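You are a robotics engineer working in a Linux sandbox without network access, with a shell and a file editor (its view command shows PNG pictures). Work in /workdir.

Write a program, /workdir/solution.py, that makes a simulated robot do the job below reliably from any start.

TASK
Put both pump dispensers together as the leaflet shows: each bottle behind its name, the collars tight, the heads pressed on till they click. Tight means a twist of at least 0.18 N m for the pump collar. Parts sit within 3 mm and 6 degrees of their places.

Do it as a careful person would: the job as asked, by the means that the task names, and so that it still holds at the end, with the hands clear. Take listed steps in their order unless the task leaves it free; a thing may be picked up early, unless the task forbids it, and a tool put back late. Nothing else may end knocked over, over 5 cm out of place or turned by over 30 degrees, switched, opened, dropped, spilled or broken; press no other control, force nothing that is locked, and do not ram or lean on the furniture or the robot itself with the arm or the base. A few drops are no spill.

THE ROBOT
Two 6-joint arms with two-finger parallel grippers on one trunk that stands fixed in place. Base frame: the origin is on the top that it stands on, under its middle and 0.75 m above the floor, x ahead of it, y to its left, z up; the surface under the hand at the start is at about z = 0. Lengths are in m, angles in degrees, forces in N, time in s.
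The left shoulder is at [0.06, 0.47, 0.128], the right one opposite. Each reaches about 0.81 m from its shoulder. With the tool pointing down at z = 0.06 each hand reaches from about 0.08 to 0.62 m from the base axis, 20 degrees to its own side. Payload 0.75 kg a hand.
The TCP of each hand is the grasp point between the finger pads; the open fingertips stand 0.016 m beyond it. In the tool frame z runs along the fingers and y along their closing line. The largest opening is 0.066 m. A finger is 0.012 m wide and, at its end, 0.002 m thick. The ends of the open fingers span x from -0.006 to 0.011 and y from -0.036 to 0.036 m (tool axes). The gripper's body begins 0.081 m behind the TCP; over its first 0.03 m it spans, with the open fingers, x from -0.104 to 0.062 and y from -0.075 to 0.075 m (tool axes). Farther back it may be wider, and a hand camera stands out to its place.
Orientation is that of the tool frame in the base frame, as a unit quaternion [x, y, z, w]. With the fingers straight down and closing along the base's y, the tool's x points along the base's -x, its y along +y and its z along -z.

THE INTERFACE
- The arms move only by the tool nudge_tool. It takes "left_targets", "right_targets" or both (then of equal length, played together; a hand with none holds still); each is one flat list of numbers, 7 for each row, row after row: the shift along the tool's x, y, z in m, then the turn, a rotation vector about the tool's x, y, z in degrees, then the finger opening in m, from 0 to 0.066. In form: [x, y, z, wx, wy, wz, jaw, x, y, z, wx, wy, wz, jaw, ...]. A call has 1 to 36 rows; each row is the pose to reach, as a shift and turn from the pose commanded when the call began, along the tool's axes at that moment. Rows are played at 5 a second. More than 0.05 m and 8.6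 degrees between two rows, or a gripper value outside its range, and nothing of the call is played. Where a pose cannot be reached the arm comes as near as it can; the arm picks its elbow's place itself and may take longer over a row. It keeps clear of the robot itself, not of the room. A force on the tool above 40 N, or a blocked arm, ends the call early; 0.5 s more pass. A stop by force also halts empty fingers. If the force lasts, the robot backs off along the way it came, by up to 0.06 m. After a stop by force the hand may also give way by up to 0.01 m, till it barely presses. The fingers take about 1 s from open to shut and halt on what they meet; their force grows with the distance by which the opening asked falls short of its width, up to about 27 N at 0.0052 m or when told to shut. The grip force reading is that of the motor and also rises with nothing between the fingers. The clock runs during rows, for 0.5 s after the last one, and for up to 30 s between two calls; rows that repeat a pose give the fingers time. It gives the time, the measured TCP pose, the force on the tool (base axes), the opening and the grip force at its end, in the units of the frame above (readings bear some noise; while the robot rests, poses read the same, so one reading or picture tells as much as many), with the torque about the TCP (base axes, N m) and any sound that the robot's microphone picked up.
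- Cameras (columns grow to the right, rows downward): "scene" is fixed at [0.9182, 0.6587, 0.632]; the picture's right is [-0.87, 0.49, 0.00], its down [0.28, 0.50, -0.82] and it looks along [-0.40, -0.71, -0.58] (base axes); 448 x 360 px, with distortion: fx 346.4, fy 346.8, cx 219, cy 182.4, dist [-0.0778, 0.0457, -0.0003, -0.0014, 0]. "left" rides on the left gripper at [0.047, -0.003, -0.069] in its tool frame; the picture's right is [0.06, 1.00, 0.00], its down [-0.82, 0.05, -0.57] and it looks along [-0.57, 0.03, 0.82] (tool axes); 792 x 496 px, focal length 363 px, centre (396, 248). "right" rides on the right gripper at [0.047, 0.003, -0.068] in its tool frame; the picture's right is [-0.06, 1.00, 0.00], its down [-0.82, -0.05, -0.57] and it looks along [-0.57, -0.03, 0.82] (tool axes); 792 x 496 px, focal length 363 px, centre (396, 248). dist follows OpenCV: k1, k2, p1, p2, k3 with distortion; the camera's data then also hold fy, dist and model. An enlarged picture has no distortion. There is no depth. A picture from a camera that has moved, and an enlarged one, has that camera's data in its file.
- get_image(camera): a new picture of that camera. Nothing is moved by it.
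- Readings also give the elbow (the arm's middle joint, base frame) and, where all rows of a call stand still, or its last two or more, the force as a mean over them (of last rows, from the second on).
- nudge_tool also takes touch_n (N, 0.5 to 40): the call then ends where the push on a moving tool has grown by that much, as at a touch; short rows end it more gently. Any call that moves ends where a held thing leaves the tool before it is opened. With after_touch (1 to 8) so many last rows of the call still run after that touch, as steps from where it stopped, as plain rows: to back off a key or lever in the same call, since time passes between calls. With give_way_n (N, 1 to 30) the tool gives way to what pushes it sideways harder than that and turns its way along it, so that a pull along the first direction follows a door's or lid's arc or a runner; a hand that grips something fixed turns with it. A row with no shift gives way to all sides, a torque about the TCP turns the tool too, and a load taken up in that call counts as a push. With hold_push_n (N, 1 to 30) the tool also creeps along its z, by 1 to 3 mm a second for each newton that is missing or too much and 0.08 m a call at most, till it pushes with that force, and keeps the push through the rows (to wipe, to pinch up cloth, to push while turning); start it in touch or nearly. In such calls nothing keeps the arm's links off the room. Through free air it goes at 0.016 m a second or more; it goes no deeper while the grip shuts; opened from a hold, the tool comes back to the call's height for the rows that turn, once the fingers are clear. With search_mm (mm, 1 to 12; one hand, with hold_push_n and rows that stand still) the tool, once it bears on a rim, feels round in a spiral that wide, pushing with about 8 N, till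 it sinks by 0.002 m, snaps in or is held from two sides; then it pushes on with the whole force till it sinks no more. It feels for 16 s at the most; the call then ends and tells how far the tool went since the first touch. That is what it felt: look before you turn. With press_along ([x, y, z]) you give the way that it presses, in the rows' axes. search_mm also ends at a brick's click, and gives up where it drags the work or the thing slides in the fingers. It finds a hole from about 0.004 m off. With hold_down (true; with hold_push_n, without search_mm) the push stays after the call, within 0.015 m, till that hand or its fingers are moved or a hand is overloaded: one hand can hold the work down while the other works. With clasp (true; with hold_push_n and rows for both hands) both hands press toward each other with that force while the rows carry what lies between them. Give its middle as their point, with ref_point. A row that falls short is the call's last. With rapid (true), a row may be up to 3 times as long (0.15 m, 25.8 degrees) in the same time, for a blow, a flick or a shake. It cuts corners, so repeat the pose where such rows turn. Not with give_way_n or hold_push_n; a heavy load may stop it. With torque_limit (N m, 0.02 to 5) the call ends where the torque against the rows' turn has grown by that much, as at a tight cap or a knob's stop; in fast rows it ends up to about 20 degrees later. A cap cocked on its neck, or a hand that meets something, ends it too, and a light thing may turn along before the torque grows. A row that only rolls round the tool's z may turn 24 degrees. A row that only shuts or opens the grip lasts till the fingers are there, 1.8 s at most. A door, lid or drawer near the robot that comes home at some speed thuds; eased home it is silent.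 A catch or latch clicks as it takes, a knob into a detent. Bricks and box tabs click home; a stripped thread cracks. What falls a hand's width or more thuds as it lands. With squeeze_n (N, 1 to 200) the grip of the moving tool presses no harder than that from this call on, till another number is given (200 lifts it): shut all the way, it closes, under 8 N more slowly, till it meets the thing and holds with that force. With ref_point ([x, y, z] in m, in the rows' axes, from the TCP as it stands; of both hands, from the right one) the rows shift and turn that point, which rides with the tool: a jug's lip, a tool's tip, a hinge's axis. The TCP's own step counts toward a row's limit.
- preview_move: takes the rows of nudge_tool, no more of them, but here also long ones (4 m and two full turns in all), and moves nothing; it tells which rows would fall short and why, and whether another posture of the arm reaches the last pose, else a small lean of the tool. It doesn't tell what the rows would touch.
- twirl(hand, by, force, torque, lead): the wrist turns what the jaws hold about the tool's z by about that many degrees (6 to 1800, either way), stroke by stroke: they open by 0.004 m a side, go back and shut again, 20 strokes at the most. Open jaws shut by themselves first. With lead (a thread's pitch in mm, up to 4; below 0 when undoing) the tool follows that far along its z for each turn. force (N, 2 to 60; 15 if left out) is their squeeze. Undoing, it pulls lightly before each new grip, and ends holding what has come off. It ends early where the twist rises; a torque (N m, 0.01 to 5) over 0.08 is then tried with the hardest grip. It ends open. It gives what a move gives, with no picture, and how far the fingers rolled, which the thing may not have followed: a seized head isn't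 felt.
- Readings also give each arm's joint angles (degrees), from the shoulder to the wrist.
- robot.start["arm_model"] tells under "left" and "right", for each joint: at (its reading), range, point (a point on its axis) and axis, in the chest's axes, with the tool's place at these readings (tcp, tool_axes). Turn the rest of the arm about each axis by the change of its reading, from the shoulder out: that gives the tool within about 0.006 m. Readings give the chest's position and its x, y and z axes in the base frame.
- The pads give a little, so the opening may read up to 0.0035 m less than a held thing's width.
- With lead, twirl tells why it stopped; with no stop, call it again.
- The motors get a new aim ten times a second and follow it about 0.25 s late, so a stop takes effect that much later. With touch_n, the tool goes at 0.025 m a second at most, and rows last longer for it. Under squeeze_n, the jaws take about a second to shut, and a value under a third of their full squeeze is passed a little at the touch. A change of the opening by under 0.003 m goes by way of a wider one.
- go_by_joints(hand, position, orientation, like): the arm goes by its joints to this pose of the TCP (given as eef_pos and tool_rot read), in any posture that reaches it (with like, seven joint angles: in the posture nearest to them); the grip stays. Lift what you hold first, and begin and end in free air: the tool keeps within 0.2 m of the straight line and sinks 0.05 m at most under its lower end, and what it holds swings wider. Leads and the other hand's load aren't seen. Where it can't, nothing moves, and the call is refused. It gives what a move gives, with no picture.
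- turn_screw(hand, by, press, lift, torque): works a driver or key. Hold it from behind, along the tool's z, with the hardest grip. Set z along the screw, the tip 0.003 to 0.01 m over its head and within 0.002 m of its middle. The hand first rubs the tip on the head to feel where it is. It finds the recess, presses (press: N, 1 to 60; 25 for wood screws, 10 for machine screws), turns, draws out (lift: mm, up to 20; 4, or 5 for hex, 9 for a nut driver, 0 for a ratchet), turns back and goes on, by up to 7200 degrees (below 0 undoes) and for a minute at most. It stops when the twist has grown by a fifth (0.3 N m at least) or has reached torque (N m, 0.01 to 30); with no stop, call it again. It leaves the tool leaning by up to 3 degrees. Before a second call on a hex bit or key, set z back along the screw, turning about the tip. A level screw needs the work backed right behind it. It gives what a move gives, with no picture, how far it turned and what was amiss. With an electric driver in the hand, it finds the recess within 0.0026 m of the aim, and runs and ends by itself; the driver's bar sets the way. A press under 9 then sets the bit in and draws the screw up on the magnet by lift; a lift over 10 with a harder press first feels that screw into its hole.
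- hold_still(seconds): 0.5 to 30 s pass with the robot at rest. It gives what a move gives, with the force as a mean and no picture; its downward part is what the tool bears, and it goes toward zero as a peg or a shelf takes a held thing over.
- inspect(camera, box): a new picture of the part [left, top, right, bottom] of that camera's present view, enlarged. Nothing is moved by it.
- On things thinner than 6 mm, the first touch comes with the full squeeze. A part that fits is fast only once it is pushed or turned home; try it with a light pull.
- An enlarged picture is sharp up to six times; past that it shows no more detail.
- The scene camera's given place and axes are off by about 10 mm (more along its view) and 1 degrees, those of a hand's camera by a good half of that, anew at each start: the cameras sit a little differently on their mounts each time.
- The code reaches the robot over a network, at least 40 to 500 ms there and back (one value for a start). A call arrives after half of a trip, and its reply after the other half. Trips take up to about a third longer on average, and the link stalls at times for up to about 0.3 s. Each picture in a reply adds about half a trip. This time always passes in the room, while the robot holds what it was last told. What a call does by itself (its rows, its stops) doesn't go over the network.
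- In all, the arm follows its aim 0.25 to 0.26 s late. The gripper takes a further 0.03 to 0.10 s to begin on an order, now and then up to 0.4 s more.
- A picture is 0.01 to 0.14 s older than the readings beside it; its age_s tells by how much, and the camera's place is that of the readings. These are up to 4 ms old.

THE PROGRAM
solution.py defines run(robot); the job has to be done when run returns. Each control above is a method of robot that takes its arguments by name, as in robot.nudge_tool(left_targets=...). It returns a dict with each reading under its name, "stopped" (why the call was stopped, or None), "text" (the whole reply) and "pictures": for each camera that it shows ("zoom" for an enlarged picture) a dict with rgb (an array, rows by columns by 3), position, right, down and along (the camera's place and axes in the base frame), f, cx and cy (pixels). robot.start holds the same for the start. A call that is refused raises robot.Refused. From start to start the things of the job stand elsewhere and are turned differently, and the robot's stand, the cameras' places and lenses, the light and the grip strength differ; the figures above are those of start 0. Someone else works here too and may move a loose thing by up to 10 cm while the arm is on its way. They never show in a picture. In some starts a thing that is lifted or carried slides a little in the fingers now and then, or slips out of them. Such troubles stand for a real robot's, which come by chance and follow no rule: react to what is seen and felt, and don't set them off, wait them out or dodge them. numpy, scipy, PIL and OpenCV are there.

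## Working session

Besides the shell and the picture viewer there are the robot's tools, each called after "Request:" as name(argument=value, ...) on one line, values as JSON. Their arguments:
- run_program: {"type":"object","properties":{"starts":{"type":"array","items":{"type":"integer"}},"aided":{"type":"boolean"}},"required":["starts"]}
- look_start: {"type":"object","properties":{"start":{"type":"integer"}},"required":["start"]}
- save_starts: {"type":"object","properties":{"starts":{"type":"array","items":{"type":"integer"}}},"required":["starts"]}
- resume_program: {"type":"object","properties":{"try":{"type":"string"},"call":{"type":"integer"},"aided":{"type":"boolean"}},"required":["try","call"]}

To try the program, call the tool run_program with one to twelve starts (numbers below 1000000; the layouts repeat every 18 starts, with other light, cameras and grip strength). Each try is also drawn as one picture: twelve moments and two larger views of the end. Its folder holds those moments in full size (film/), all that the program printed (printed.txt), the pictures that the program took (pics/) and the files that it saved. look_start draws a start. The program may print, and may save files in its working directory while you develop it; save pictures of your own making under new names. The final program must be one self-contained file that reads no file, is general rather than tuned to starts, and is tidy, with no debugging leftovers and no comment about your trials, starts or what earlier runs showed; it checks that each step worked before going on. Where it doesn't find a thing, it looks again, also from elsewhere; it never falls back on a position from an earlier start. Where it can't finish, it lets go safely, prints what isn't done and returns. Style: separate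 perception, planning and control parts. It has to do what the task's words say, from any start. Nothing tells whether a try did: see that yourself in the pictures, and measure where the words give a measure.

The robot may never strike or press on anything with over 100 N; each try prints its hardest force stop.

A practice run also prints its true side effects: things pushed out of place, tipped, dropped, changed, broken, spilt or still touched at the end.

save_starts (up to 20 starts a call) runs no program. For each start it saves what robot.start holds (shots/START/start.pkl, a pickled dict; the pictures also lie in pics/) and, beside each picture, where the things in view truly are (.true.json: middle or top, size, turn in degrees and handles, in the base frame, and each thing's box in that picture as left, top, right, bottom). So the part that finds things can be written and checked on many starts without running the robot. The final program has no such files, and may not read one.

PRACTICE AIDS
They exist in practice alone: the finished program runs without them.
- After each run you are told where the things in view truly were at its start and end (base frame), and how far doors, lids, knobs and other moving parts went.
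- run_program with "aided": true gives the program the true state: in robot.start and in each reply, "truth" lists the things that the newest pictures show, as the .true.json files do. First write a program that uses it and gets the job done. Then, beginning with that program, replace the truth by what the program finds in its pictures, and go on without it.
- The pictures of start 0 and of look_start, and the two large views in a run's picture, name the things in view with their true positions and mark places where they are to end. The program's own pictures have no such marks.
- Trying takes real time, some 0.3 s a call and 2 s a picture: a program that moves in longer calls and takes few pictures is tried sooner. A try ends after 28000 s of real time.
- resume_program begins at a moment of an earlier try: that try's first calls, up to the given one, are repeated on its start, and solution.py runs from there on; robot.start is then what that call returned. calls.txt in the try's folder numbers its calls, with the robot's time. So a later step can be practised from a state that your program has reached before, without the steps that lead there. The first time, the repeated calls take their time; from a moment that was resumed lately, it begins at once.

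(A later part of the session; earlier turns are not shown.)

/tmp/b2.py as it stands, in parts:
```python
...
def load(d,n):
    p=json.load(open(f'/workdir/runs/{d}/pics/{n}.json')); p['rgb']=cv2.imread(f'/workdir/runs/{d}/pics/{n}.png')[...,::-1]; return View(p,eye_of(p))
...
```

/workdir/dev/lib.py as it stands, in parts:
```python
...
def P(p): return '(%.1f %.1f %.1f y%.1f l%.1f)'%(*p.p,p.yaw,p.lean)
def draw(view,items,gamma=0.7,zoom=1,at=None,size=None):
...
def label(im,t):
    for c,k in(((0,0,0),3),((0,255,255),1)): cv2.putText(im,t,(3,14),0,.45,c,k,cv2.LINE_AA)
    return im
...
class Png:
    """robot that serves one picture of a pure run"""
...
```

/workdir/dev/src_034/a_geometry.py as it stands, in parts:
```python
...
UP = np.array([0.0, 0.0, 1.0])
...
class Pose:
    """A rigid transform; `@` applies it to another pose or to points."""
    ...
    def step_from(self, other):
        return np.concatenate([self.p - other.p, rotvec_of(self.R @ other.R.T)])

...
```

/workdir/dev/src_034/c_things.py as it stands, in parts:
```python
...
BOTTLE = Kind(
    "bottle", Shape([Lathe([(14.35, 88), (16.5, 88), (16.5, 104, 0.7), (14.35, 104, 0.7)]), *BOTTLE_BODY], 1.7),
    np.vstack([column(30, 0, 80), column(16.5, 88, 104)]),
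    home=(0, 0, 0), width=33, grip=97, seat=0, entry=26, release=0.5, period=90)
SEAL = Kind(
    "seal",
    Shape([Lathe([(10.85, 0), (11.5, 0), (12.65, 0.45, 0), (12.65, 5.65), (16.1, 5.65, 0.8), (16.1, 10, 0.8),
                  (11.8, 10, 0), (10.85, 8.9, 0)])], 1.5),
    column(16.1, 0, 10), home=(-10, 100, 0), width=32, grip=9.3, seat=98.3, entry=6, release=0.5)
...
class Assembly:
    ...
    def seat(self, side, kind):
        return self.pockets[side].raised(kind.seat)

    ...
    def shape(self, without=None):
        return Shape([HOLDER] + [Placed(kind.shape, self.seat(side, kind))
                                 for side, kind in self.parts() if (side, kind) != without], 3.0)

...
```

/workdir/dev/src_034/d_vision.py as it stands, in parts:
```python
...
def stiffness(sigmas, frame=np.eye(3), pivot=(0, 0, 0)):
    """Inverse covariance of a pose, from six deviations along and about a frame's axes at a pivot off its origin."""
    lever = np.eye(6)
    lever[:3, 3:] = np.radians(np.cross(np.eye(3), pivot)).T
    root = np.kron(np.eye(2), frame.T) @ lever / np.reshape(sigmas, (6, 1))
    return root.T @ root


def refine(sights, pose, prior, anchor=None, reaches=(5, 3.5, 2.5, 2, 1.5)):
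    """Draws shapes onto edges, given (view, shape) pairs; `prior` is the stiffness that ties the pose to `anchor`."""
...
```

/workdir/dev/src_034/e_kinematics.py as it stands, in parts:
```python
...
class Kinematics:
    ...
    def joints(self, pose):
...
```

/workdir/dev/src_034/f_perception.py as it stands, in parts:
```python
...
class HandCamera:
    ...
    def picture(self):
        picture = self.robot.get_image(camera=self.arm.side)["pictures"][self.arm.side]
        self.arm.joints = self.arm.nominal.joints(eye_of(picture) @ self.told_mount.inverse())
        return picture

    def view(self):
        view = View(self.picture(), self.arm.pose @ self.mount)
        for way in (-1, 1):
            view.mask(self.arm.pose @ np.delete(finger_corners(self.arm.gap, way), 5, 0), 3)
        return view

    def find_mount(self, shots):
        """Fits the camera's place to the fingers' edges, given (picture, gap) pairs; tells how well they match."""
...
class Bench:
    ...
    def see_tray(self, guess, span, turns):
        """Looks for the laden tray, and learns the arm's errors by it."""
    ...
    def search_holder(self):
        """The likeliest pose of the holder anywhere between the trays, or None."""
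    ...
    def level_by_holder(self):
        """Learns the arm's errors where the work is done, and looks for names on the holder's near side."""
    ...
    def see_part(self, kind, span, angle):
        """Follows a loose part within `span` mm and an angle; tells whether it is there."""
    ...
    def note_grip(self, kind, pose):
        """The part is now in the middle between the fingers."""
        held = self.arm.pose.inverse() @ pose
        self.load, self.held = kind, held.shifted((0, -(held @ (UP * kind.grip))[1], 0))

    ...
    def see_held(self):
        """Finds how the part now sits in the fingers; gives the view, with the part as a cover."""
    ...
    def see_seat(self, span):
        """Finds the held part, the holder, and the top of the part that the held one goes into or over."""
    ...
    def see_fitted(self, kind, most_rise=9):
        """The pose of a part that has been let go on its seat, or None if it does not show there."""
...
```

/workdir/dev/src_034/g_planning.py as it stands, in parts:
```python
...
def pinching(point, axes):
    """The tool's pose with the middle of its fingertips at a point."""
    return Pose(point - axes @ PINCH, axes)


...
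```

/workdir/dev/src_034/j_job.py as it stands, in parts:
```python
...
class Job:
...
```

View /tmp/a.png

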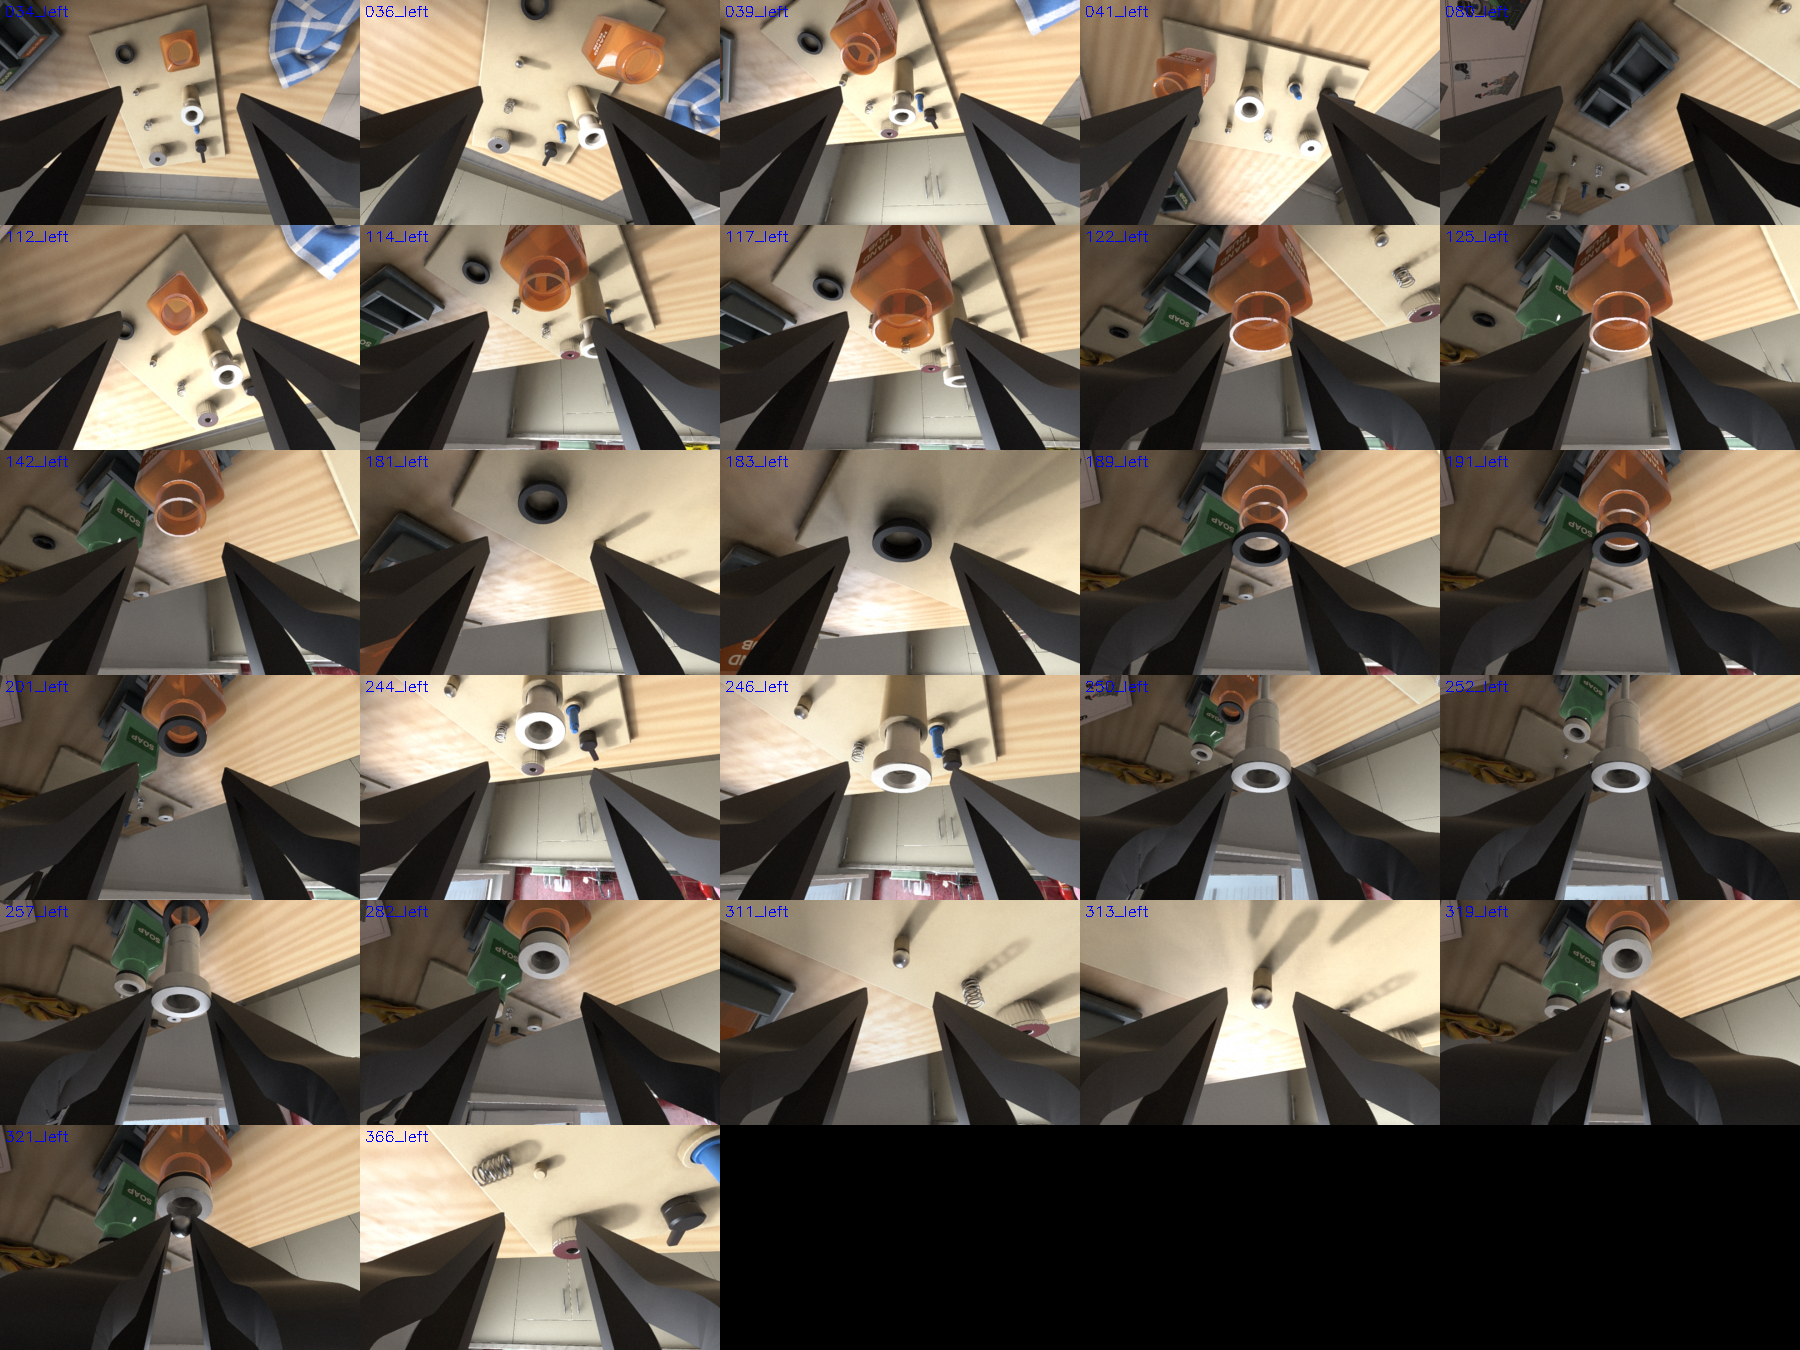

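```bash
cd /workdir/dev; grep -l "Png" /tmp/*.py; cat $(grep -l "find_mount" /tmp/*.py | head -1); cat ../runs/034_start134/pics/225_left.json; echo; awk '$4=="get_image"{printf "%s:%s ",$1,$2}' ../runs/034_start134/calls.txt | cut -c1-900; echo; ls ../runs/034_start134/pics/*.png | sed 's/.*\///; s/.png//' | sort -n | head -56 | tr '\n' ' '; ls ../runs/034_start134/film ../runs/034_start131/film; cat z_short.py
```

```text
/tmp/b3.py
/tmp/b4.py
import copy
import itertools
from dataclasses import dataclass

import cv2
import numpy as np
from scipy.optimize import least_squares
from scipy.spatial import ConvexHull
from scipy.spatial.transform import Rotation


class Trouble(Exception):
    """A step did not work out."""


class Stopped(Trouble):
    """The robot ended a move early."""


class HolderMoved(Trouble):
    """The holder is not where it was."""


# --------------------------------------------------------------------------
# Geometry
# --------------------------------------------------------------------------

UP = np.array([0.0, 0.0, 1.0])


def unit(v):
    v = np.asarray(v, float)
    return v / np.maximum(np.linalg.norm(v, axis=-1, keepdims=True), 1e-12)


def wrap(angle, period=360.0):
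    return (angle + period / 2) % period - period / 2


def turn(rotvec):
    return cv2.Rodrigues(np.radians(np.asarray(rotvec, float)))[0]


def rotvec_of(matrix):
    return Rotation.from_matrix(matrix).as_rotvec(degrees=True)


def about_y(angle):
    return turn([0, angle, 0])


def about_z(angle):
    return turn([0, 0, angle])


def bearing(v):
    return float(np.degrees(np.arctan2(v[1], v[0])))


def level_length(v):
    return np.hypot(v[..., 0], v[..., 1])


def swing(a, b):
    """The shortest rotation that takes direction a to direction b."""
    axis = np.cross(unit(a), unit(b))
    return turn(unit(axis) * np.degrees(np.arctan2(np.linalg.norm(axis), unit(a) @ unit(b))))


def grid(*spans):
    """All combinations of symmetric ranges, each given as (half width, step)."""
    axes = [np.arange(-round(half / step), round(half / step) + 1) * step for half, step in spans]
    return np.stack(np.meshgrid(*axes, indexing="ij"), -1).reshape(-1, len(spans)).astype(float)


class Pose:
    """A rigid transform; `@` applies it to another pose or to points."""

    def __init__(self, p=(0, 0, 0), R=None):
        self.p = np.array(p, float)
        self.R = np.eye(3) if R is None else np.array(R, float)

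    def __matmul__(self, other):
        if isinstance(other, Pose):
            return Pose(self.R @ other.p + self.p, self.R @ other.R)
        return np.asarray(other, float) @ self.R.T + self.p

    def inverse(self):
        return Pose(-self.R.T @ self.p, self.R.T)

    def shifted(self, shift):
        return Pose(self.p + shift, self.R)

    def raised(self, height):
        return self.shifted(UP * height)

    def turned(self, angle):
        return Pose(self.p, about_z(angle) @ self.R)

    def swung(self, rotvec, pivot):
        """Turned by a rotation vector about a point."""
        return Pose(pivot, turn(rotvec)) @ self.shifted(-pivot)

    def stepped(self, step):
        """Shifted by step[:3] and turned about its own origin by the rotation vector step[3:]."""
        return Pose(self.p + step[:3], turn(step[3:]) @ self.R)

    def step_from(self, other):
        return np.concatenate([self.p - other.p, rotvec_of(self.R @ other.R.T)])

    def upright(self):
        return Pose(self.p, swing(self.R[:, 2], UP) @ self.R)

    def standing(self, height):
        """Upright, with its origin at that height."""
        return Pose((*self.p[:2], height), about_z(self.yaw))

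    @property
    def yaw(self):
        return bearing(self.upright().R[:, 0])

    @property
    def lean(self):
        return float(np.degrees(np.arccos(np.clip(self.R[2, 2], -1, 1))))


# --------------------------------------------------------------------------
# Solids: each tells its outline as seen from an eye, and what it hides
# --------------------------------------------------------------------------

SKIN = 0.12


def along(a, b, count):
    share = (np.arange(count)[:, None] + 0.5) / count
    return a + share * (b - a)


def samples_for(length, spacing):
    return int(round(round(length / 4) * 4 / spacing))


def outline_rows(points, tangents, normals):
    """Edge points with their tangents and normals; SKIN times the normal leads out of the solid."""
    rows = np.empty((len(points), 9))
    rows[:, :3], rows[:, 3:6], rows[:, 6:] = points, tangents, normals
    return rows


class Lathe:
    """A body turned about z. The profile runs counter-clockwise through (radius, height) corners;
    those that show as an edge have their rounding as a third entry."""

    def __init__(self, profile, at=(0, 0, 0)):
        self.profile, self.at = profile, np.array(at, float)
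        self.corners = np.array([c[:2] for c in profile], float)
        self.following = np.roll(self.corners, -1, 0)
        self.faces = unit((self.following - self.corners)[:, ::-1] * [1, -1])

    def ring(self, i, eye, spacing):
        r, z, rounding = self.profile[i]
        before, after = self.faces[i - 1], self.faces[i]
        angle = np.arctan2(eye[1], eye[0]) + along(0, 2 * np.pi, max(12, samples_for(2 * np.pi * r, spacing)))
        out = np.hstack([np.cos(angle), np.sin(angle), 0 * angle])
        sight = np.stack([out @ eye - r, np.full(len(out), eye[2] - z)], 1)
        middle, grazing = unit(before + after), unit(sight[:, ::-1] * [1, -1])
        against_background = (sight @ before) * (sight @ after) < 0
        normal = np.where(against_background[:, None], grazing * np.sign(grazing @ middle)[:, None], middle)
        inset = rounding * ((before + after) / (1 + before @ after) - normal)
        place, normal = np.array([r, z]) - inset, normal + inset / SKIN
        return outline_rows(self.at + place[:, :1] * out + place[:, 1:] * UP, out[:, [1, 0, 2]] * [-1, 1, 0],
                            normal[:, :1] * out + normal[:, 1:] * UP)

    def flanks(self, i, eye, spacing):
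        (r, z), (r2, z2), (nr, nz) = self.corners[i], self.following[i], self.faces[i]
        cosine = (r - nz / nr * (eye[2] - z)) / max(np.hypot(eye[0], eye[1]), 1e-6)
        for side in (-1, 1) if abs(cosine) < 0.95 else ():
            angle = np.arctan2(eye[1], eye[0]) + side * np.arccos(cosine)
            out = np.array([np.cos(angle), np.sin(angle), 0])
            a, b = self.at + r * out + z * UP, self.at + r2 * out + z2 * UP
            yield outline_rows(along(a, b, max(2, samples_for(z2 - z, spacing))), unit(b - a), nr * out + nz * UP)

    def outline(self, eye, spacing):
        rows = []
        for i, corner in enumerate(self.profile):
            if len(corner) == 3:
                rows.append(self.ring(i, eye - self.at, spacing))
            if self.faces[i, 0] > 0.3 and self.following[i, 1] - corner[1] > 2.5:
                rows.extend(self.flanks(i, eye - self.at, spacing))
        return np.vstack(rows)

    def hides(self, points, eye):
        p, d = points - self.at, eye - points + 1e-9
        (r, z), (r2, z2) = self.corners.T, self.following.T
        pp, pd, dd = ((a[:, :2] * b[:, :2]).sum(1, keepdims=True) for a, b in ((p, p), (p, d), (d, d)))
        flat = np.abs(z2 - z) < 1e-6
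        t = (z - p[:, 2:]) / d[:, 2:]
        square = pp + 2 * t * pd + t * t * dd
        hit = flat & (t > 0) & (t < 1) & ((square - r * r) * (square - r2 * r2) < 0)
        slope = (r2 - r) / np.where(flat, 1, z2 - z)
        r0, dr = r + slope * (p[:, 2:] - z), slope * d[:, 2:]
        a, b = dd - dr ** 2 + 1e-12, pd - r0 * dr
        root = b * b - a * (pp - r0 ** 2)
        for sign in (-1, 1):
            t = (-b + sign * np.sqrt(np.abs(root))) / a
            height = p[:, 2:] + t * d[:, 2:]
            hit |= (root > 0) & (t > 0) & (t < 1) & ((height - z) * (height - z2) < 0)
        return hit.any(1)


class Block:
    """A box that only hides things; its edges, where they count, are given as Lines."""

    def __init__(self, low, high):
        self.low, self.high = np.minimum(low, high), np.maximum(low, high)

    def outline(self, eye, spacing):
        return np.zeros((0, 9))

    def hides(self, points, eye):
        d = eye - points + 1e-9
        a, b = (self.low - points) / d, (self.high - points) / d
        return np.maximum(np.minimum(a, b).max(1), 0) < np.minimum(np.maximum(a, b).min(1), 1)


class Lines:
    """Straight edges, each as (one end, other end, outward direction)."""

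    def __init__(self, lines):
        self.lines = np.array(lines, float)

    def outline(self, eye, spacing):
        return np.vstack([
            outline_rows(along(a, b, max(2, samples_for(np.linalg.norm(b - a), spacing))), unit(b - a), unit(out))
            for a, b, out in self.lines])

    def hides(self, points, eye):
        return np.zeros(len(points), bool)


class Print(Lines):
    """Lines on a flat face; they do not show when that is seen edge on."""

    def outline(self, eye, spacing):
        rows = super().outline(eye, spacing)
        return rows[(unit(eye - rows[:, :3]) * rows[:, 6:]).sum(1) > 0.2]


class Rods(Lines):
    """Rounded edges of a given radius, each as (one end of its axis, other end, outward direction)."""

    def __init__(self, lines, radius):
        super().__init__(lines)
        self.radius = radius

    def outline(self, eye, spacing):
        rows = super().outline(eye, spacing)
        rims = tube_outline(rows[:, :3], rows[:, 3:6], self.radius, eye)
        return rims[(rims[:, 6:] * np.tile(rows[:, 6:], (2, 1))).sum(1) > 0.7]


def tube_outline(axis, tangents, radius, eye):
    sight = eye - axis
    sight -= tangents * (sight * tangents).sum(1, keepdims=True)
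    sine = np.minimum(radius / np.linalg.norm(sight, axis=1, keepdims=True), 1)
    across = np.cross(tangents, unit(sight)) * np.sqrt(1 - sine ** 2)
    normals = [unit(sight) * sine + side * across for side in (-1, 1)]
    return np.vstack([outline_rows(axis + radius * n, tangents, n) for n in normals])


class Sphere:
    def __init__(self, radius, at):
        self.radius, self.at = radius, np.array(at, float)

    def outline(self, eye, spacing):
        sight = eye - self.at
        sine = self.radius / np.linalg.norm(sight)
        angle = along(0, 2 * np.pi, max(12, samples_for(2 * np.pi * self.radius, spacing)))
        first = unit(np.cross(sight, [1e-3, 0, 1]))
        out = np.cos(angle) * first + np.sin(angle) * np.cross(unit(sight), first)
        normals = out * np.sqrt(1 - sine ** 2) + unit(sight) * sine
        return outline_rows(self.at + self.radius * normals, np.cross(unit(sight), out), normals)

    def hides(self, points, eye):
        d, to = unit(eye - points), self.at - points
        ahead = (d * to).sum(1)
        return (ahead > 0) & ((to * to).sum(1) - ahead ** 2 < self.radius ** 2)


class Coil:
    """A wire wound about z; `rise` lists (turns, height) along it."""

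    def __init__(self, radius, wire, rise):
        self.radius, self.wire, self.rise = radius, wire, np.array(rise, float)

    def centre_line(self, turns):
        angle = 2 * np.pi * turns
        return np.stack([self.radius * np.cos(angle), self.radius * np.sin(angle), np.interp(turns, *self.rise.T)], 1)

    def outline(self, eye, spacing):
        turns = along(self.rise[0, 0], self.rise[-1, 0], int(150 / spacing))[:, 0]
        axis = self.centre_line(turns)
        return tube_outline(axis, unit(self.centre_line(turns + 1e-4) - axis), self.wire, eye)

    def hides(self, points, eye):
        axis = self.centre_line(np.linspace(self.rise[0, 0], self.rise[-1, 0], 360))
        d = unit(eye - points)
        ahead = d @ axis.T - (d * points).sum(1)[:, None]
        square = (points ** 2).sum(1)[:, None] - 2 * points @ axis.T + (axis ** 2).sum(1)
        return ((ahead > 2) & (square - ahead ** 2 < self.wire ** 2)).any(1)


class Shape:
    """Solids in one frame, with the spacing of the points that stand for their edges."""

    def __init__(self, solids, spacing):
        self.solids, self.spacing = list(solids), spacing

    def hides(self, points, eye):
        return np.any([solid.hides(points, eye) for solid in self.solids], axis=0)

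    def outline(self, eye, spacing):
        return np.vstack([solid.outline(eye, spacing) for solid in self.solids])

    def edges(self, eye):
        """Points and tangents of the edges that can be seen from the eye."""
        rows = self.outline(eye, self.spacing)
        rows = rows[~self.hides(rows[:, :3] + SKIN * rows[:, 6:], eye)]
        return rows[:, :3], rows[:, 3:6]


class Placed:
    """A shape at a pose, as one solid of a larger shape."""

    def __init__(self, shape, pose):
        self.shape, self.pose, self.back = shape, pose, pose.inverse()

    def outline(self, eye, spacing):
        rows = self.shape.outline(self.back @ eye, spacing)
        return outline_rows(self.pose @ rows[:, :3], rows[:, 3:6] @ self.back.R, rows[:, 6:] @ self.back.R)

    def hides(self, points, eye):
        return self.shape.hides(self.back @ points, self.back @ eye)


# --------------------------------------------------------------------------
# The things of the kit. Each has its origin in the middle of its foot.
# --------------------------------------------------------------------------

SIDES = {"right": -1, "left": 1}
SIGNS = list(itertools.product((-1, 1), repeat=2))
TRAY_TOP, TRAY_LOW, TRAY_HIGH = 8.0, (-52.2, -51.9), (262.3, 152.1)
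POCKET_Y, POCKET_IN, POCKET_LIP, POCKET_OUT, POCKET_FLOOR, POCKET_TOP = 45.8, 25.5, 27.6, 32.7, 12.0, 38.0


def rectangle(x0, x1, y0, y1, z, out=1.0, up=1.0, trim=0.0):
    """The four level edges of a rectangle, as Lines and Rods take them."""
    y0, y1 = sorted((y0, y1))
    return ([((x0 + trim, y, z), (x1 - trim, y, z), (0, way * out, up)) for y, way in ((y0, -1), (y1, 1))]
            + [((x, y0 + trim, z), (x, y1 - trim, z), (way * out, 0, up)) for x, way in ((x0, -1), (x1, 1))])


def column(radius, low, high, at=(0, 0, 0)):
    """Points on the side of an upright cylinder."""
    angles = np.linspace(0, 2 * np.pi, max(6, int(radius)), endpoint=False)
    return np.array([(radius * np.cos(a), radius * np.sin(a), z)
                     for a in angles for z in np.linspace(low, high, 2 + int((high - low) / 12))]) + at


@dataclass(eq=False)
class Kind:
    name: str
    shape: Shape
    bulk: np.ndarray    # points on its surface, to keep the hand clear of it
    home: tuple         # where its foot is on the tray: ahead of the bottle, inward, up
    width: float        # across the place where it is gripped
    grip: float         # height of that place
    seat: float         # height of its foot over the bottle's foot when it is in place
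    entry: float        # height over its seat at which it enters its narrow fit
    release: float      # height over its seat down to which the hand brings it
    period: float = 0   # the turn after which it fits again; 0 if it is round
    lift: float = 20    # how far it has to rise to be clear of its stand

    @property
    def height(self):
        return self.bulk[:, 2].max()

    def turns(self, angle, step):
        """The turns about its axis at which to look for it; a coil is tried all round."""
        return range(0, 360, 30) if self is SPRING else grid((min(angle, self.period / 2), step))[:, 0]


BOTTLE_LABEL = Shape([Print([((25.25, -18, z), (25.25, 18, z), (1, 0, 0)) for z in (43.5, 65.5)]
< truncated lines 396-1698 >
...lf.bench
        bench.see_seat(3)
        arm.go(self.leaning_back(0, 0, lean, bench.seat(PISTON).p), speed=3, force=-UP, rest=2)
        bench.see_seat(3)
        height = min(bench.rise(HEAD, arm.pose @ bench.held), 1) - 0.4
        arm.settle(self.leaning_back(0, height, lean, bench.seat(PISTON).p), bench.held.p, across=0.5, angle=0.8, tries=6)

    def hover(self, kind, swerve):
        """Brings the open hand over a fitted part; with no swerve, a hand that is there stays as it is."""
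        point = self.bench.seat(kind) @ (UP * (kind.release + kind.grip + 30))
        if swerve or level_length(self.arm.pose @ PINCH - point) > 20:
            self.travel(pinching(point, tool_axes(self.arm.model.heading_to(point) + swerve, 25)), JAW_OPEN)

    def check(self, kind, limit=3.5):
        """Makes sure that a part sits on its seat, and gives its pose; if it does not, it counts as loose again."""
        for swerve in (0, -25, 25):
            self.hover(kind, swerve)
            pose = self.bench.see_fitted(kind)
            if pose and self.bench.rise(kind, pose) < limit:
                return pose
        self.reject(kind, pose)

    def reject(self, kind, pose=None):
        if not self.threaded:
            self.fitted.remove(kind)
            self.bench.loose[kind] = pose or self.bench.seat(kind)
            if not pose:
                self.bench.lost.add(kind)
        raise Trouble(f"the {kind.name} does not sit in its place")

    def turn_collar(self, rise=-np.inf):
        """Turns the collar stroke by stroke, down to a height or till two strokes in a row have met the twist."""
        arm, bench, gap = self.arm, self.bench, COLLAR.width + 15
        point = self.check(COLLAR, COLLAR.release + 4) @ (UP * COLLAR.grip)
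        stroke = plan_stroke(arm.model, point, bench.bulk_around(), gap)
        arm.go(arm.model.eased(pinching(point + UP * 20, stroke[len(stroke) // 2])), jaw=gap, rest=1)
        way_back, stops = stroke[:len(stroke) // 2:3], 0
        for _ in range(400 // len(stroke) + 4):
            arm.go(*[pinching(point, axes) for axes in way_back[::-1]], rest=2)
            pose = bench.see_fitted(COLLAR)
            if not pose:
                raise Trouble("the collar does not show between the fingers")
            point, way_back = pose @ (UP * COLLAR.grip), stroke[::3]
            arm.settle(pinching(point, stroke[0]), across=1.2, rise=2, angle=2, tries=3)
            arm.set_jaw(0, squeeze_n=20)
            self.threaded = True
            try:
                arm.go(*[pinching(point, axes) for axes in stroke[1:]], force=-2 * UP, torque_limit=TIGHT)
                stops = 0
            except Stopped as stop:
                way_back = [axes for axes in way_back if rotvec_of(axes @ arm.pose.R.T)[2] > -8]
                stops += "torque" in str(stop)
            arm.set_jaw(gap)
            self.tight = stops >= 2 and bench.rise(COLLAR, pose) < 3
            if self.tight or bench.rise(COLLAR, pose) < rise:
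                return arm.go(arm.model.eased(arm.pose.raised(45)), speed=15, rest=2)
        raise Trouble("the collar does not get tight")

    def take_fitted(self, kind, height, lean):
        """Takes hold of a part on its seat, at a height over its foot."""
        arm, bench, gap = self.arm, self.bench, kind.width + 24
        place = bench.seat(kind).raised(height)
        axes = plan_regrip(arm.model, place, bench.bulk_around(), gap, lean)
        self.travel(pinching(place.p, axes).raised(25), gap)
        pose = bench.see_fitted(kind, most_rise=2)
        if not pose:
            raise Trouble(f"the {kind.name} does not show between the fingers")
        grip = pinching(pose @ (UP * height), axes)
        arm.go(grip.raised(20), grip.raised(1), speed=15)
        arm.settle(grip, across=1.2, rise=1.5, angle=1.5, tries=3)
        arm.set_jaw(0, squeeze_n=FIRM)
        bench.note_grip(kind, pose)

    def lever_barrel(self):
        """Levers the barrel toward the spout with the piston, so that the collar's hole will prop the stem upright."""
        self.take_fitted(PISTON, PISTON.grip + 3, LEVER_LEAN)
        self.bench.see_axis(self.camera.view(), COLLAR, most_rise=6)
        for lean, lift in ((LEVER_LEAN, 2), (4, 1)):
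            self.arm.go(self.leaning_back(0, lift, lean, self.bench.seat(PISTON).p + UP * 10), speed=1, rest=2)
        self.withdraw()

    def add(self, kind):
        """Takes the leaflet's step for one part, from whatever state that part is in."""
        if kind not in self.fitted:
            if not self.bench.load:
                self.take(kind)
            self.fit(kind)
        if kind is COLLAR and not self.tight:
            self.turn_collar(rise=5)
            self.lever_barrel()
            self.turn_collar()
        if kind not in HIDDEN:
            self.check(kind)
        elif "thud" in self.arm.heard:
            self.reject(kind)

    def turn_spring(self):
        """Turns the spring to a new rest on its ball: twists the head under a push, and back with the piston lifted."""
        arm, bench = self.arm, self.bench
        bench.see_seat(3)
        twists = plan_twist(arm.model, self.holding_at(0, 0), bench.seat(HEAD).p, bench.bulk_around(), arm.gap, 50) or [0]
        for start, end, lift, push in ((0, twists[0], 3, 0), (twists[0], twists[-1], -1, 3), (twists[-1], 0, 3, 0)):
            arm.go(*[self.holding_at(twist, lift) for twist in np.linspace(start, end, 11)], speed=3, force=-push * UP)

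    def straighten(self):
        """Looks whether the head stands straight, and sets it up anew if a leaning spring has tipped it."""
        self.look_at(self.bench.seat(COLLAR) @ (UP * COLLAR.height), distance=190)
        flaw = self.bench.see_head()
        worst = max(level_length(flaw) / 2, level_length(flaw[3:]) / 3, abs(flaw[5]) / 3.5)
        self.straight = worst < 1 + 0.05 * self.settings
        if not self.straight:
            self.settings += 1
            self.take_fitted(HEAD, HEAD.grip, lean=3)
            self.turn_spring()
            self.stand_head(lean=self.settings % 2 * 1.5)
            self.withdraw()

    # ---- sliding the holder

    def grip_holder(self, handle):
        arm, bench, clear = self.arm, self.bench, handle.tool.shifted(handle.retreat)
        self.travel(bench.holder @ clear, handle.gap)
        bench.see_holder(self.camera.view(), 20)
        arm.go(bench.holder @ clear, bench.holder @ handle.tool, speed=12)
        arm.settle(bench.holder @ handle.tool, across=2, rise=2, angle=2, tries=3)
        for squeeze in (SLOW, FIRM):
            arm.set_jaw(0, squeeze_n=squeeze)
        if abs(arm.gap + 1 - handle.width) > 4:
            raise Trouble("the fingers missed the holder")

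    def slide(self, handle, goal):
        arm, bench = self.arm, self.bench
        hold = bench.holder.standing(0).inverse() @ arm.pose
        arm.drag(goal @ hold)
        bench.holder = (arm.pose @ hold.inverse()).standing(0)
        for jaw in (0, handle.gap):
            arm.set_jaw(jaw)
        arm.go(arm.pose.shifted(bench.holder.R @ handle.retreat), speed=15, rest=2)
        bench.see_holder(self.camera.view(), 30)


# --------------------------------------------------------------------------
# The job
# --------------------------------------------------------------------------

TRIES = 6


class Job:
    def __init__(self, robot):
        self.robot, self.assembly = robot, Assembly()
        self.hands = {side: Hand(robot, side, self.assembly) for side in SIDES}
        self.holder = None          # where the holder is
        self.home = None            # where it stood before it was first slid
        self.place = WORK_PLACE     # where it is wanted

    def free_hands(self):
        return [hand for hand in self.hands.values() if not hand.bench.load]

    def note_holder(self, pose):
        self.holder = pose.standing(0)
        for hand in self.hands.values():
            hand.bench.holder = self.holder

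    def find_holder(self):
        for hand in self.free_hands():
            pose = hand.find_holder()
            hand.park()
            if pose:
                return self.note_holder(pose)
        raise Trouble("the holder is not to be seen")

    def bring_holder(self):
        """Slides the holder to where it is wanted, in as many stages as the arms' reach asks for."""
        for attempt in range(TRIES):
            way = self.place.step_from(self.holder)
            if level_length(way) < 15 + attempt and abs(way[5]) < 12 + attempt / 2:
                return
            bulk = np.vstack([hand.bench.bulk(HOLDER) for hand in self.hands.values()])
            side, handle, share = plan_slide({hand.side: hand.arm.model for hand in self.free_hands()},
                                             self.assembly, self.holder, self.place, bulk)
            hand = self.hands[side]
            try:
                hand.grip_holder(handle)
                self.home = self.home or hand.bench.holder.standing(0)
                hand.slide(handle, self.holder.stepped(way * share))
                self.note_holder(hand.bench.holder)
                hand.park()
            except Trouble:
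                hand.release()
                hand.park()
                self.find_holder()
        raise Trouble("the holder does not slide to its place")

    def size_up_holder(self):
        for hand in self.hands.values():
            self.insist(hand, hand.size_up_holder)

    def read_names(self):
        """Gives each hand the pocket whose name plate has the colour of its bottle; else the leaflet's order holds."""
        right, left = (self.hands[side].bench for side in ("right", "left"))
        if right.bottle_tints and left.bottle_tints:
            wanted = unit(np.mean(right.bottle_tints, 0) - np.mean(left.bottle_tints, 0))
            far_side = name_contrast(scene_view(self.robot, self.holder.p, 150), self.holder)
            facing, contrast = max((far_side, right.names, left.names), key=lambda seen: abs(seen[1] @ wanted))
            if abs(contrast @ wanted) > 0.08:
                self.assembly.assign(facing, contrast @ wanted < 0)

    def sort_out(self, hand, trouble, afresh):
        if afresh or not hand.carries():
            hand.let_go()
        hand.park()
        if isinstance(trouble, HolderMoved):
            self.find_holder()
            self.bring_holder()

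    def insist(self, hand, step, *arguments):
        """Takes a step, and after any trouble sorts things out and takes it again."""
        trouble = None
        for attempt in range(TRIES):
            try:
                if trouble:
                    self.sort_out(hand, trouble, afresh=attempt == TRIES // 2)
                step(*arguments)
                return hand.park()
            except Trouble as newest:
                trouble = newest
        raise trouble

    def assemble(self):
        for hand in self.hands.values():
            hand.wake()
        for hand in self.hands.values():
            hand.learn_mount()
            hand.survey_tray()
        self.find_holder()
        self.bring_holder()
        self.size_up_holder()
        self.read_names()
        for kind, hand in itertools.product(KINDS, self.hands.values()):
            self.insist(hand, hand.add, kind)
        self.straighten_heads()

    def clear_hands(self):
        for hand in self.hands.values():
            if hand.bench.tray and (hand.bench.load or abs(hand.arm.pose.p[1]) < 250 or hand.arm.pose.p[2] < 170):
                hand.let_go()
                hand.park()

    def return_holder(self):
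        """Slides the holder back to where it stood, stopping a little short so that the heads stay in reach."""
        if self.home:
            way = WORK_PLACE.step_from(self.home)
            self.place = self.home.shifted(unit(way[:3]) * min(level_length(way), 22)).turned(np.clip(way[5], -10, 10))
            self.bring_holder()
            self.size_up_holder()
            self.straighten_heads()

    def straighten_heads(self):
        """Goes from head to head, till both are found straight in the same round."""
        hands = [hand for hand in self.hands.values() if HEAD in hand.fitted]
        for _ in range(2 * TRIES):
            for hand in hands:
                self.insist(hand, hand.straighten)
            if all(hand.straight for hand in hands):
                return

    def undone(self):
        steps = []
        for side, hand in self.hands.items():
            steps += [f"fitting the {side} {kind.name}" for kind in KINDS if kind not in hand.fitted]
            steps += [f"tightening the {side} collar"] * (not hand.tight)
            steps += [f"setting the {side} head straight"] * (not hand.straight)
        return steps


def run(robot):
    job = Job(robot)
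    for stage in (job.assemble, job.clear_hands, job.return_holder, job.clear_hands):
        try:
            stage()
        except (Trouble, robot.Refused) as trouble:
            print(f"Gave up: {trouble}.")
    if job.undone():
        print(f"Not done: {', '.join(job.undone())}.")
{"position": [0.4111, 0.0883, 0.1889], "right": [0.7242, 0.6812, -0.1073], "down": [0.4129, -0.3036, 0.8587], "along": [0.5524, -0.6661, -0.5012], "f": 363.1, "cx": 396.0, "cy": 248.0, "age_s": 0.041}
7:10.7 9:12.1 11:13.5 13:17.4 15:21.3 17:24.4 19:27.7 22:32.5 24:33.9 26:35.3 28:39.0 30:43.1 32:46.4 34:49.9 36:54.0 38:58.8 42:71.6 50:84.3 54:93.2 58:101.2 63:108.4 65:111.6 67:113.5 74:123.1 76:126.0 91:143.0 95:149.8 97:153.1 99:155.0 105:163.4 107:166.5 124:193.7 126:197.0 128:199.0 132:205.5 134:208.4 146:224.6 150:231.9 152:235.4 154:238.3 156:242.4 158:244.3 166:255.8 168:257.8 178:271.1 182:279.6 184:281.6 190:291.1 192:293.3 210:324.2 212:328.4 214:333.8 216:337.7 218:340.6 220:343.7 225:352.0 227:355.8 229:361.1 231:364.8 233:367.4 235:370.2 240:378.3 242:382.3 244:387.6 246:391.2 248:393.8 250:396.8 255:405.0 257:408.8 259:414.0 261:417.8 263:420.4 265:423.3 270:433.0 278:446.4 282:455.0 286:462.9 

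000_left 000_right 000_scene 008_right 011_right 013_right 016_right 018_right 021_right 023_right 027_left 029_left 031_left 034_left 036_left 039_left 041_left 044_right 046_right 052_right 062_right 067_right 072_left 076_zoom 078_right 081_right 083_right 091_right 094_right 111_right 116_left 118_left 120_left 127_left 130_left 149_left 152_left 154_left 158_left 161_left 174_left 179_right 181_right 183_right 185_right 188_right 196_right 199_right 209_right 214_left 216_left 223_left 225_left 245_left 247_left 249_left ../runs/034_start131/film:
00_0s.png
01_27s.png
02_76s.png
03_103s.png
04_134s.png
05_193s.png
06_244s.png
07_337s.png
08_418s.png
09_519s.png
10_726s.png
11_783s.png

../runs/034_start134/film:
00_0s.png
01_24s.png
02_54s.png
03_77s.png
04_105s.png
05_133s.png
06_166s.png
07_208s.png
08_258s.png
09_306s.png
10_387s.png
11_468s.png
_add=Hand.add
def add(s,kind):
    if kind is BALL: raise SystemExit
    _add(s,kind)
Hand.add=add
```

Request:
save_starts(starts=[134,131])

```text
shots/134: start.pkl, pics/000_scene.true.json, pics/000_right.true.json, pics/000_left.true.json
shots/131: start.pkl, pics/000_scene.true.json, pics/000_right.true.json, pics/000_left.true.json
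```

```bash
cd /workdir/dev; for r in 105,124 132,147 190,210; do sed -n ${r}p ../runs/034_start134/calls.txt | awk '{printf "%s %.1f %s | ",$1,$2-t,substr($4,1,3); t=$2}'; echo; done
cat > /tmp/p1.py <<'EOF'
from lib import *
import pickle
d='034_start134'; side='left'
class R:
    start=pickle.load(open('/workdir/shots/134/start.pkl','rb'))
    def get_image(s,camera): return Png(d,'%03d_%s'%(s.n,camera)).get_image(camera)
r=R(); job=Job(r); h=job.hands[side]; b=h.bench; a=h.arm
sh=[]
for n,g in ((27,12),(29,36),(31,66)):
    r.n=n; sh.append((h.camera.picture(),g))
print('mount',h.camera.find_mount(sh),h.camera.mount.step_from(h.camera.told_mount))
a.gap=66; r.n=34; b.see_tray(Pose((440,330,8)),110,range(-32,33,4)); print(P(b.tray))
for n in (36,39,41): r.n=n; print(b.see_tray(b.tray,18,(-2,0,2)),P(b.tray),a.model.errors)
r.n=72; b.holder=Pose((445,-5,0)); b.holder=b.search_holder(); print(P(b.holder)); b.level_by_holder(); print(P(b.holder),a.model.errors)
ims=[]
def show(n,items):
    v=h.camera.view(); ims.append(label(draw(v,items),str(n)))
job.assembly.fitted['right'].append(BOTTLE)
def cycle(kind,looks,seats):
    for n,span,g in looks:
        r.n=n; a.gap=g; print(n,b.see_part(kind,span,12*(span==10)),P(b.loose[kind]))
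    pose=b.loose[kind]; a.joints=a.model.joints(pinching(pose@(UP*kind.grip),a.pose.R)); a.gap=kind.width-1; b.note_grip(kind,pose); h0=b.held
    for n,span in seats:
        r.n=n; b.see_seat(span); m=refine([(b.see_held(),job.assembly.shape())],b.holder,stiffness((.01,)*6),reaches=(1.5,))
        print(n,'holder',P(b.holder),'sc %.2f n %d'%(m.score,m.count),'held',b.held.step_from(h0),'offset',b.offset,'part',P(a.pose@b.held),'seat',P(b.seat(kind)))
        show(n,[(job.assembly.shape(),b.holder),(kind.shape,a.pose@b.held)])
cycle(BOTTLE,((116,10,66),(118,12,59),(120,3,59)),((127,20),(130,3)))
cycle(BOTTLE,((149,10,66),(152,12,59),(154,3,59)),((158,20),(161,3)))
job.assembly.fitted['left'].append(BOTTLE); b.loose.pop(BOTTLE); r.n=174; a.gap=49; p=b.see_fitted(BOTTLE); print(174,P(p),P(b.holder))
job.assembly.fitted['right'].append(SEAL)
cycle(SEAL,((214,12,58),(216,3,58)),((223,20),(225,3)))
cv2.imwrite('/tmp/a.png',np.vstack([np.hstack(ims[i:i+2]) for i in (0,4)]))
EOF
python3 - < /tmp/p1.py
```

```text
105 163.4 get | 106 3.0 nud | 107 0.1 get | 108 2.1 nud | 109 2.8 nud | 110 2.8 nud | 111 1.5 nud | 112 3.6 nud | 113 1.1 nud | 114 1.4 nud | 115 1.0 nud | 116 1.1 nud | 117 1.0 nud | 118 1.0 nud | 119 1.2 nud | 120 1.3 nud | 121 2.0 nud | 122 0.8 go_ | 123 2.4 nud | 124 0.1 get | 
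132 205.5 get | 133 2.8 nud | 134 0.1 get | 135 1.7 nud | 136 1.1 nud | 137 1.4 nud | 138 2.8 nud | 139 1.1 nud | 140 1.0 nud | 141 1.6 nud | 142 1.1 nud | 143 1.4 nud | 144 1.2 nud | 145 1.7 nud | 146 0.1 get | 147 3.6 nud | 
190 291.1 get | 191 2.1 nud | 192 0.1 get | 193 1.6 nud | 194 1.1 nud | 195 1.0 nud | 196 1.0 nud | 197 1.1 nud | 198 1.4 nud | 199 2.8 nud | 200 3.1 nud | 201 1.4 nud | 202 3.7 nud | 203 0.8 go_ | 204 2.5 nud | 205 0.9 go_ | 206 1.2 nud | 207 3.1 nud | 208 0.8 go_ | 209 3.3 nud | 210 0.1 get | 
mount 0.6622032457170229 [-9.8  -1.69  5.64  0.21 -0.11 -0.42]
(420.5 302.6 8.0 y-7.0 l0.0)
True (421.9 302.5 8.0 y-7.0 l0.0) [ 0.27  0.7  -1.09 -0.76  2.96 -0.21  0.01 -0.16 -0.24  0.22 -0.02 -0.01  0.88]
True (420.0 303.0 8.0 y-6.7 l0.0) [ 0.38  0.23 -0.47 -0.84  2.79 -0.46  0.55 -0.91 -0.18  0.2  -0.07 -0.01  0.15]
True (420.2 302.8 8.0 y-6.7 l0.0) [ 0.38  0.32 -0.51 -0.9   2.78 -0.37  0.57 -0.76 -0.19  0.18 -0.16 -0.01  0.38]
(440.6 -8.7 0.0 y-7.9 l0.0)
(440.8 -8.8 0.0 y-8.0 l0.0) [ 0.4   0.33 -0.51 -0.91  2.77 -0.36  0.55 -0.76 -0.19  0.18 -0.16 -0.01  0.46]
116 True (420.6 303.0 7.8 y-6.7 l0.1)
118 True (419.6 303.1 8.1 y-7.1 l0.7)
120 True (419.1 303.1 8.4 y-6.4 l0.9)
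127 holder (441.6 -9.1 -0.3 y-7.9 l0.1) sc 0.70 n 393 held [ 0.2  -0.74 -0.73  0.61 -0.39  0.29] offset [0. 0. 0.] part (434.0 113.5 47.5 y-8.1 l0.4) seat (447.8 36.3 11.7 y-7.9 l0.0)
130 holder (442.3 -9.4 0.3 y-8.3 l0.6) sc 0.66 n 172 held [ 0.32 -0.89 -0.87  0.69 -0.35  0.25] offset [0. 0. 0.] part (448.9 35.9 41.6 y-8.2 l0.2) seat (448.9 36.0 11.8 y-8.3 l0.0)
149 True (421.4 302.8 7.6 y-7.3 l0.2)
152 True (420.8 303.3 7.9 y-7.7 l0.8)
154 True (420.5 303.3 8.6 y-7.2 l0.9)
158 holder (441.6 -8.9 -0.1 y-7.9 l0.2) sc 0.68 n 392 held [-1.13 -0.25  0.08  0.18 -0.49  0.  ] offset [0. 0. 0.] part (435.8 109.5 47.0 y-8.8 l0.4) seat (447.9 36.4 12.1 y-7.9 l0.0)
161 holder (442.2 -9.3 0.2 y-8.2 l0.6) sc 0.68 n 182 held [-1.13 -0.35  0.04  0.25 -0.52  0.  ] offset [0. 0. 0.] part (446.4 33.8 40.8 y-7.9 l0.2) seat (448.7 36.1 11.7 y-8.2 l0.0)
174 (447.8 35.7 10.7 y-8.1 l0.7) (442.2 -9.3 0.2 y-8.2 l0.6)
214 True (398.5 205.4 8.7 y-6.7 l0.5)
216 True (398.7 205.5 8.3 y-6.7 l0.6)
223 holder (441.0 -9.5 -0.9 y-8.1 l0.8) sc 0.70 n 263 held [ 0.23  0.94 -2.08 -6.22 -0.15  2.57] offset [ 0.09 -0.29 -0.  ] part (449.4 37.5 141.1 y41.5 l6.7) seat (449.1 35.3 109.4 y-8.1 l0.0)
225 holder (441.1 -8.7 -0.2 y-8.0 l0.5) sc 0.66 n 271 held [ 0.25  0.94 -2.1  -6.32 -0.08  2.61] offset [ 0.44 -0.8  -0.  ] part (452.0 37.0 122.1 y42.3 l0.6) seat (448.8 35.7 110.2 y-8.0 l0.0)
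```

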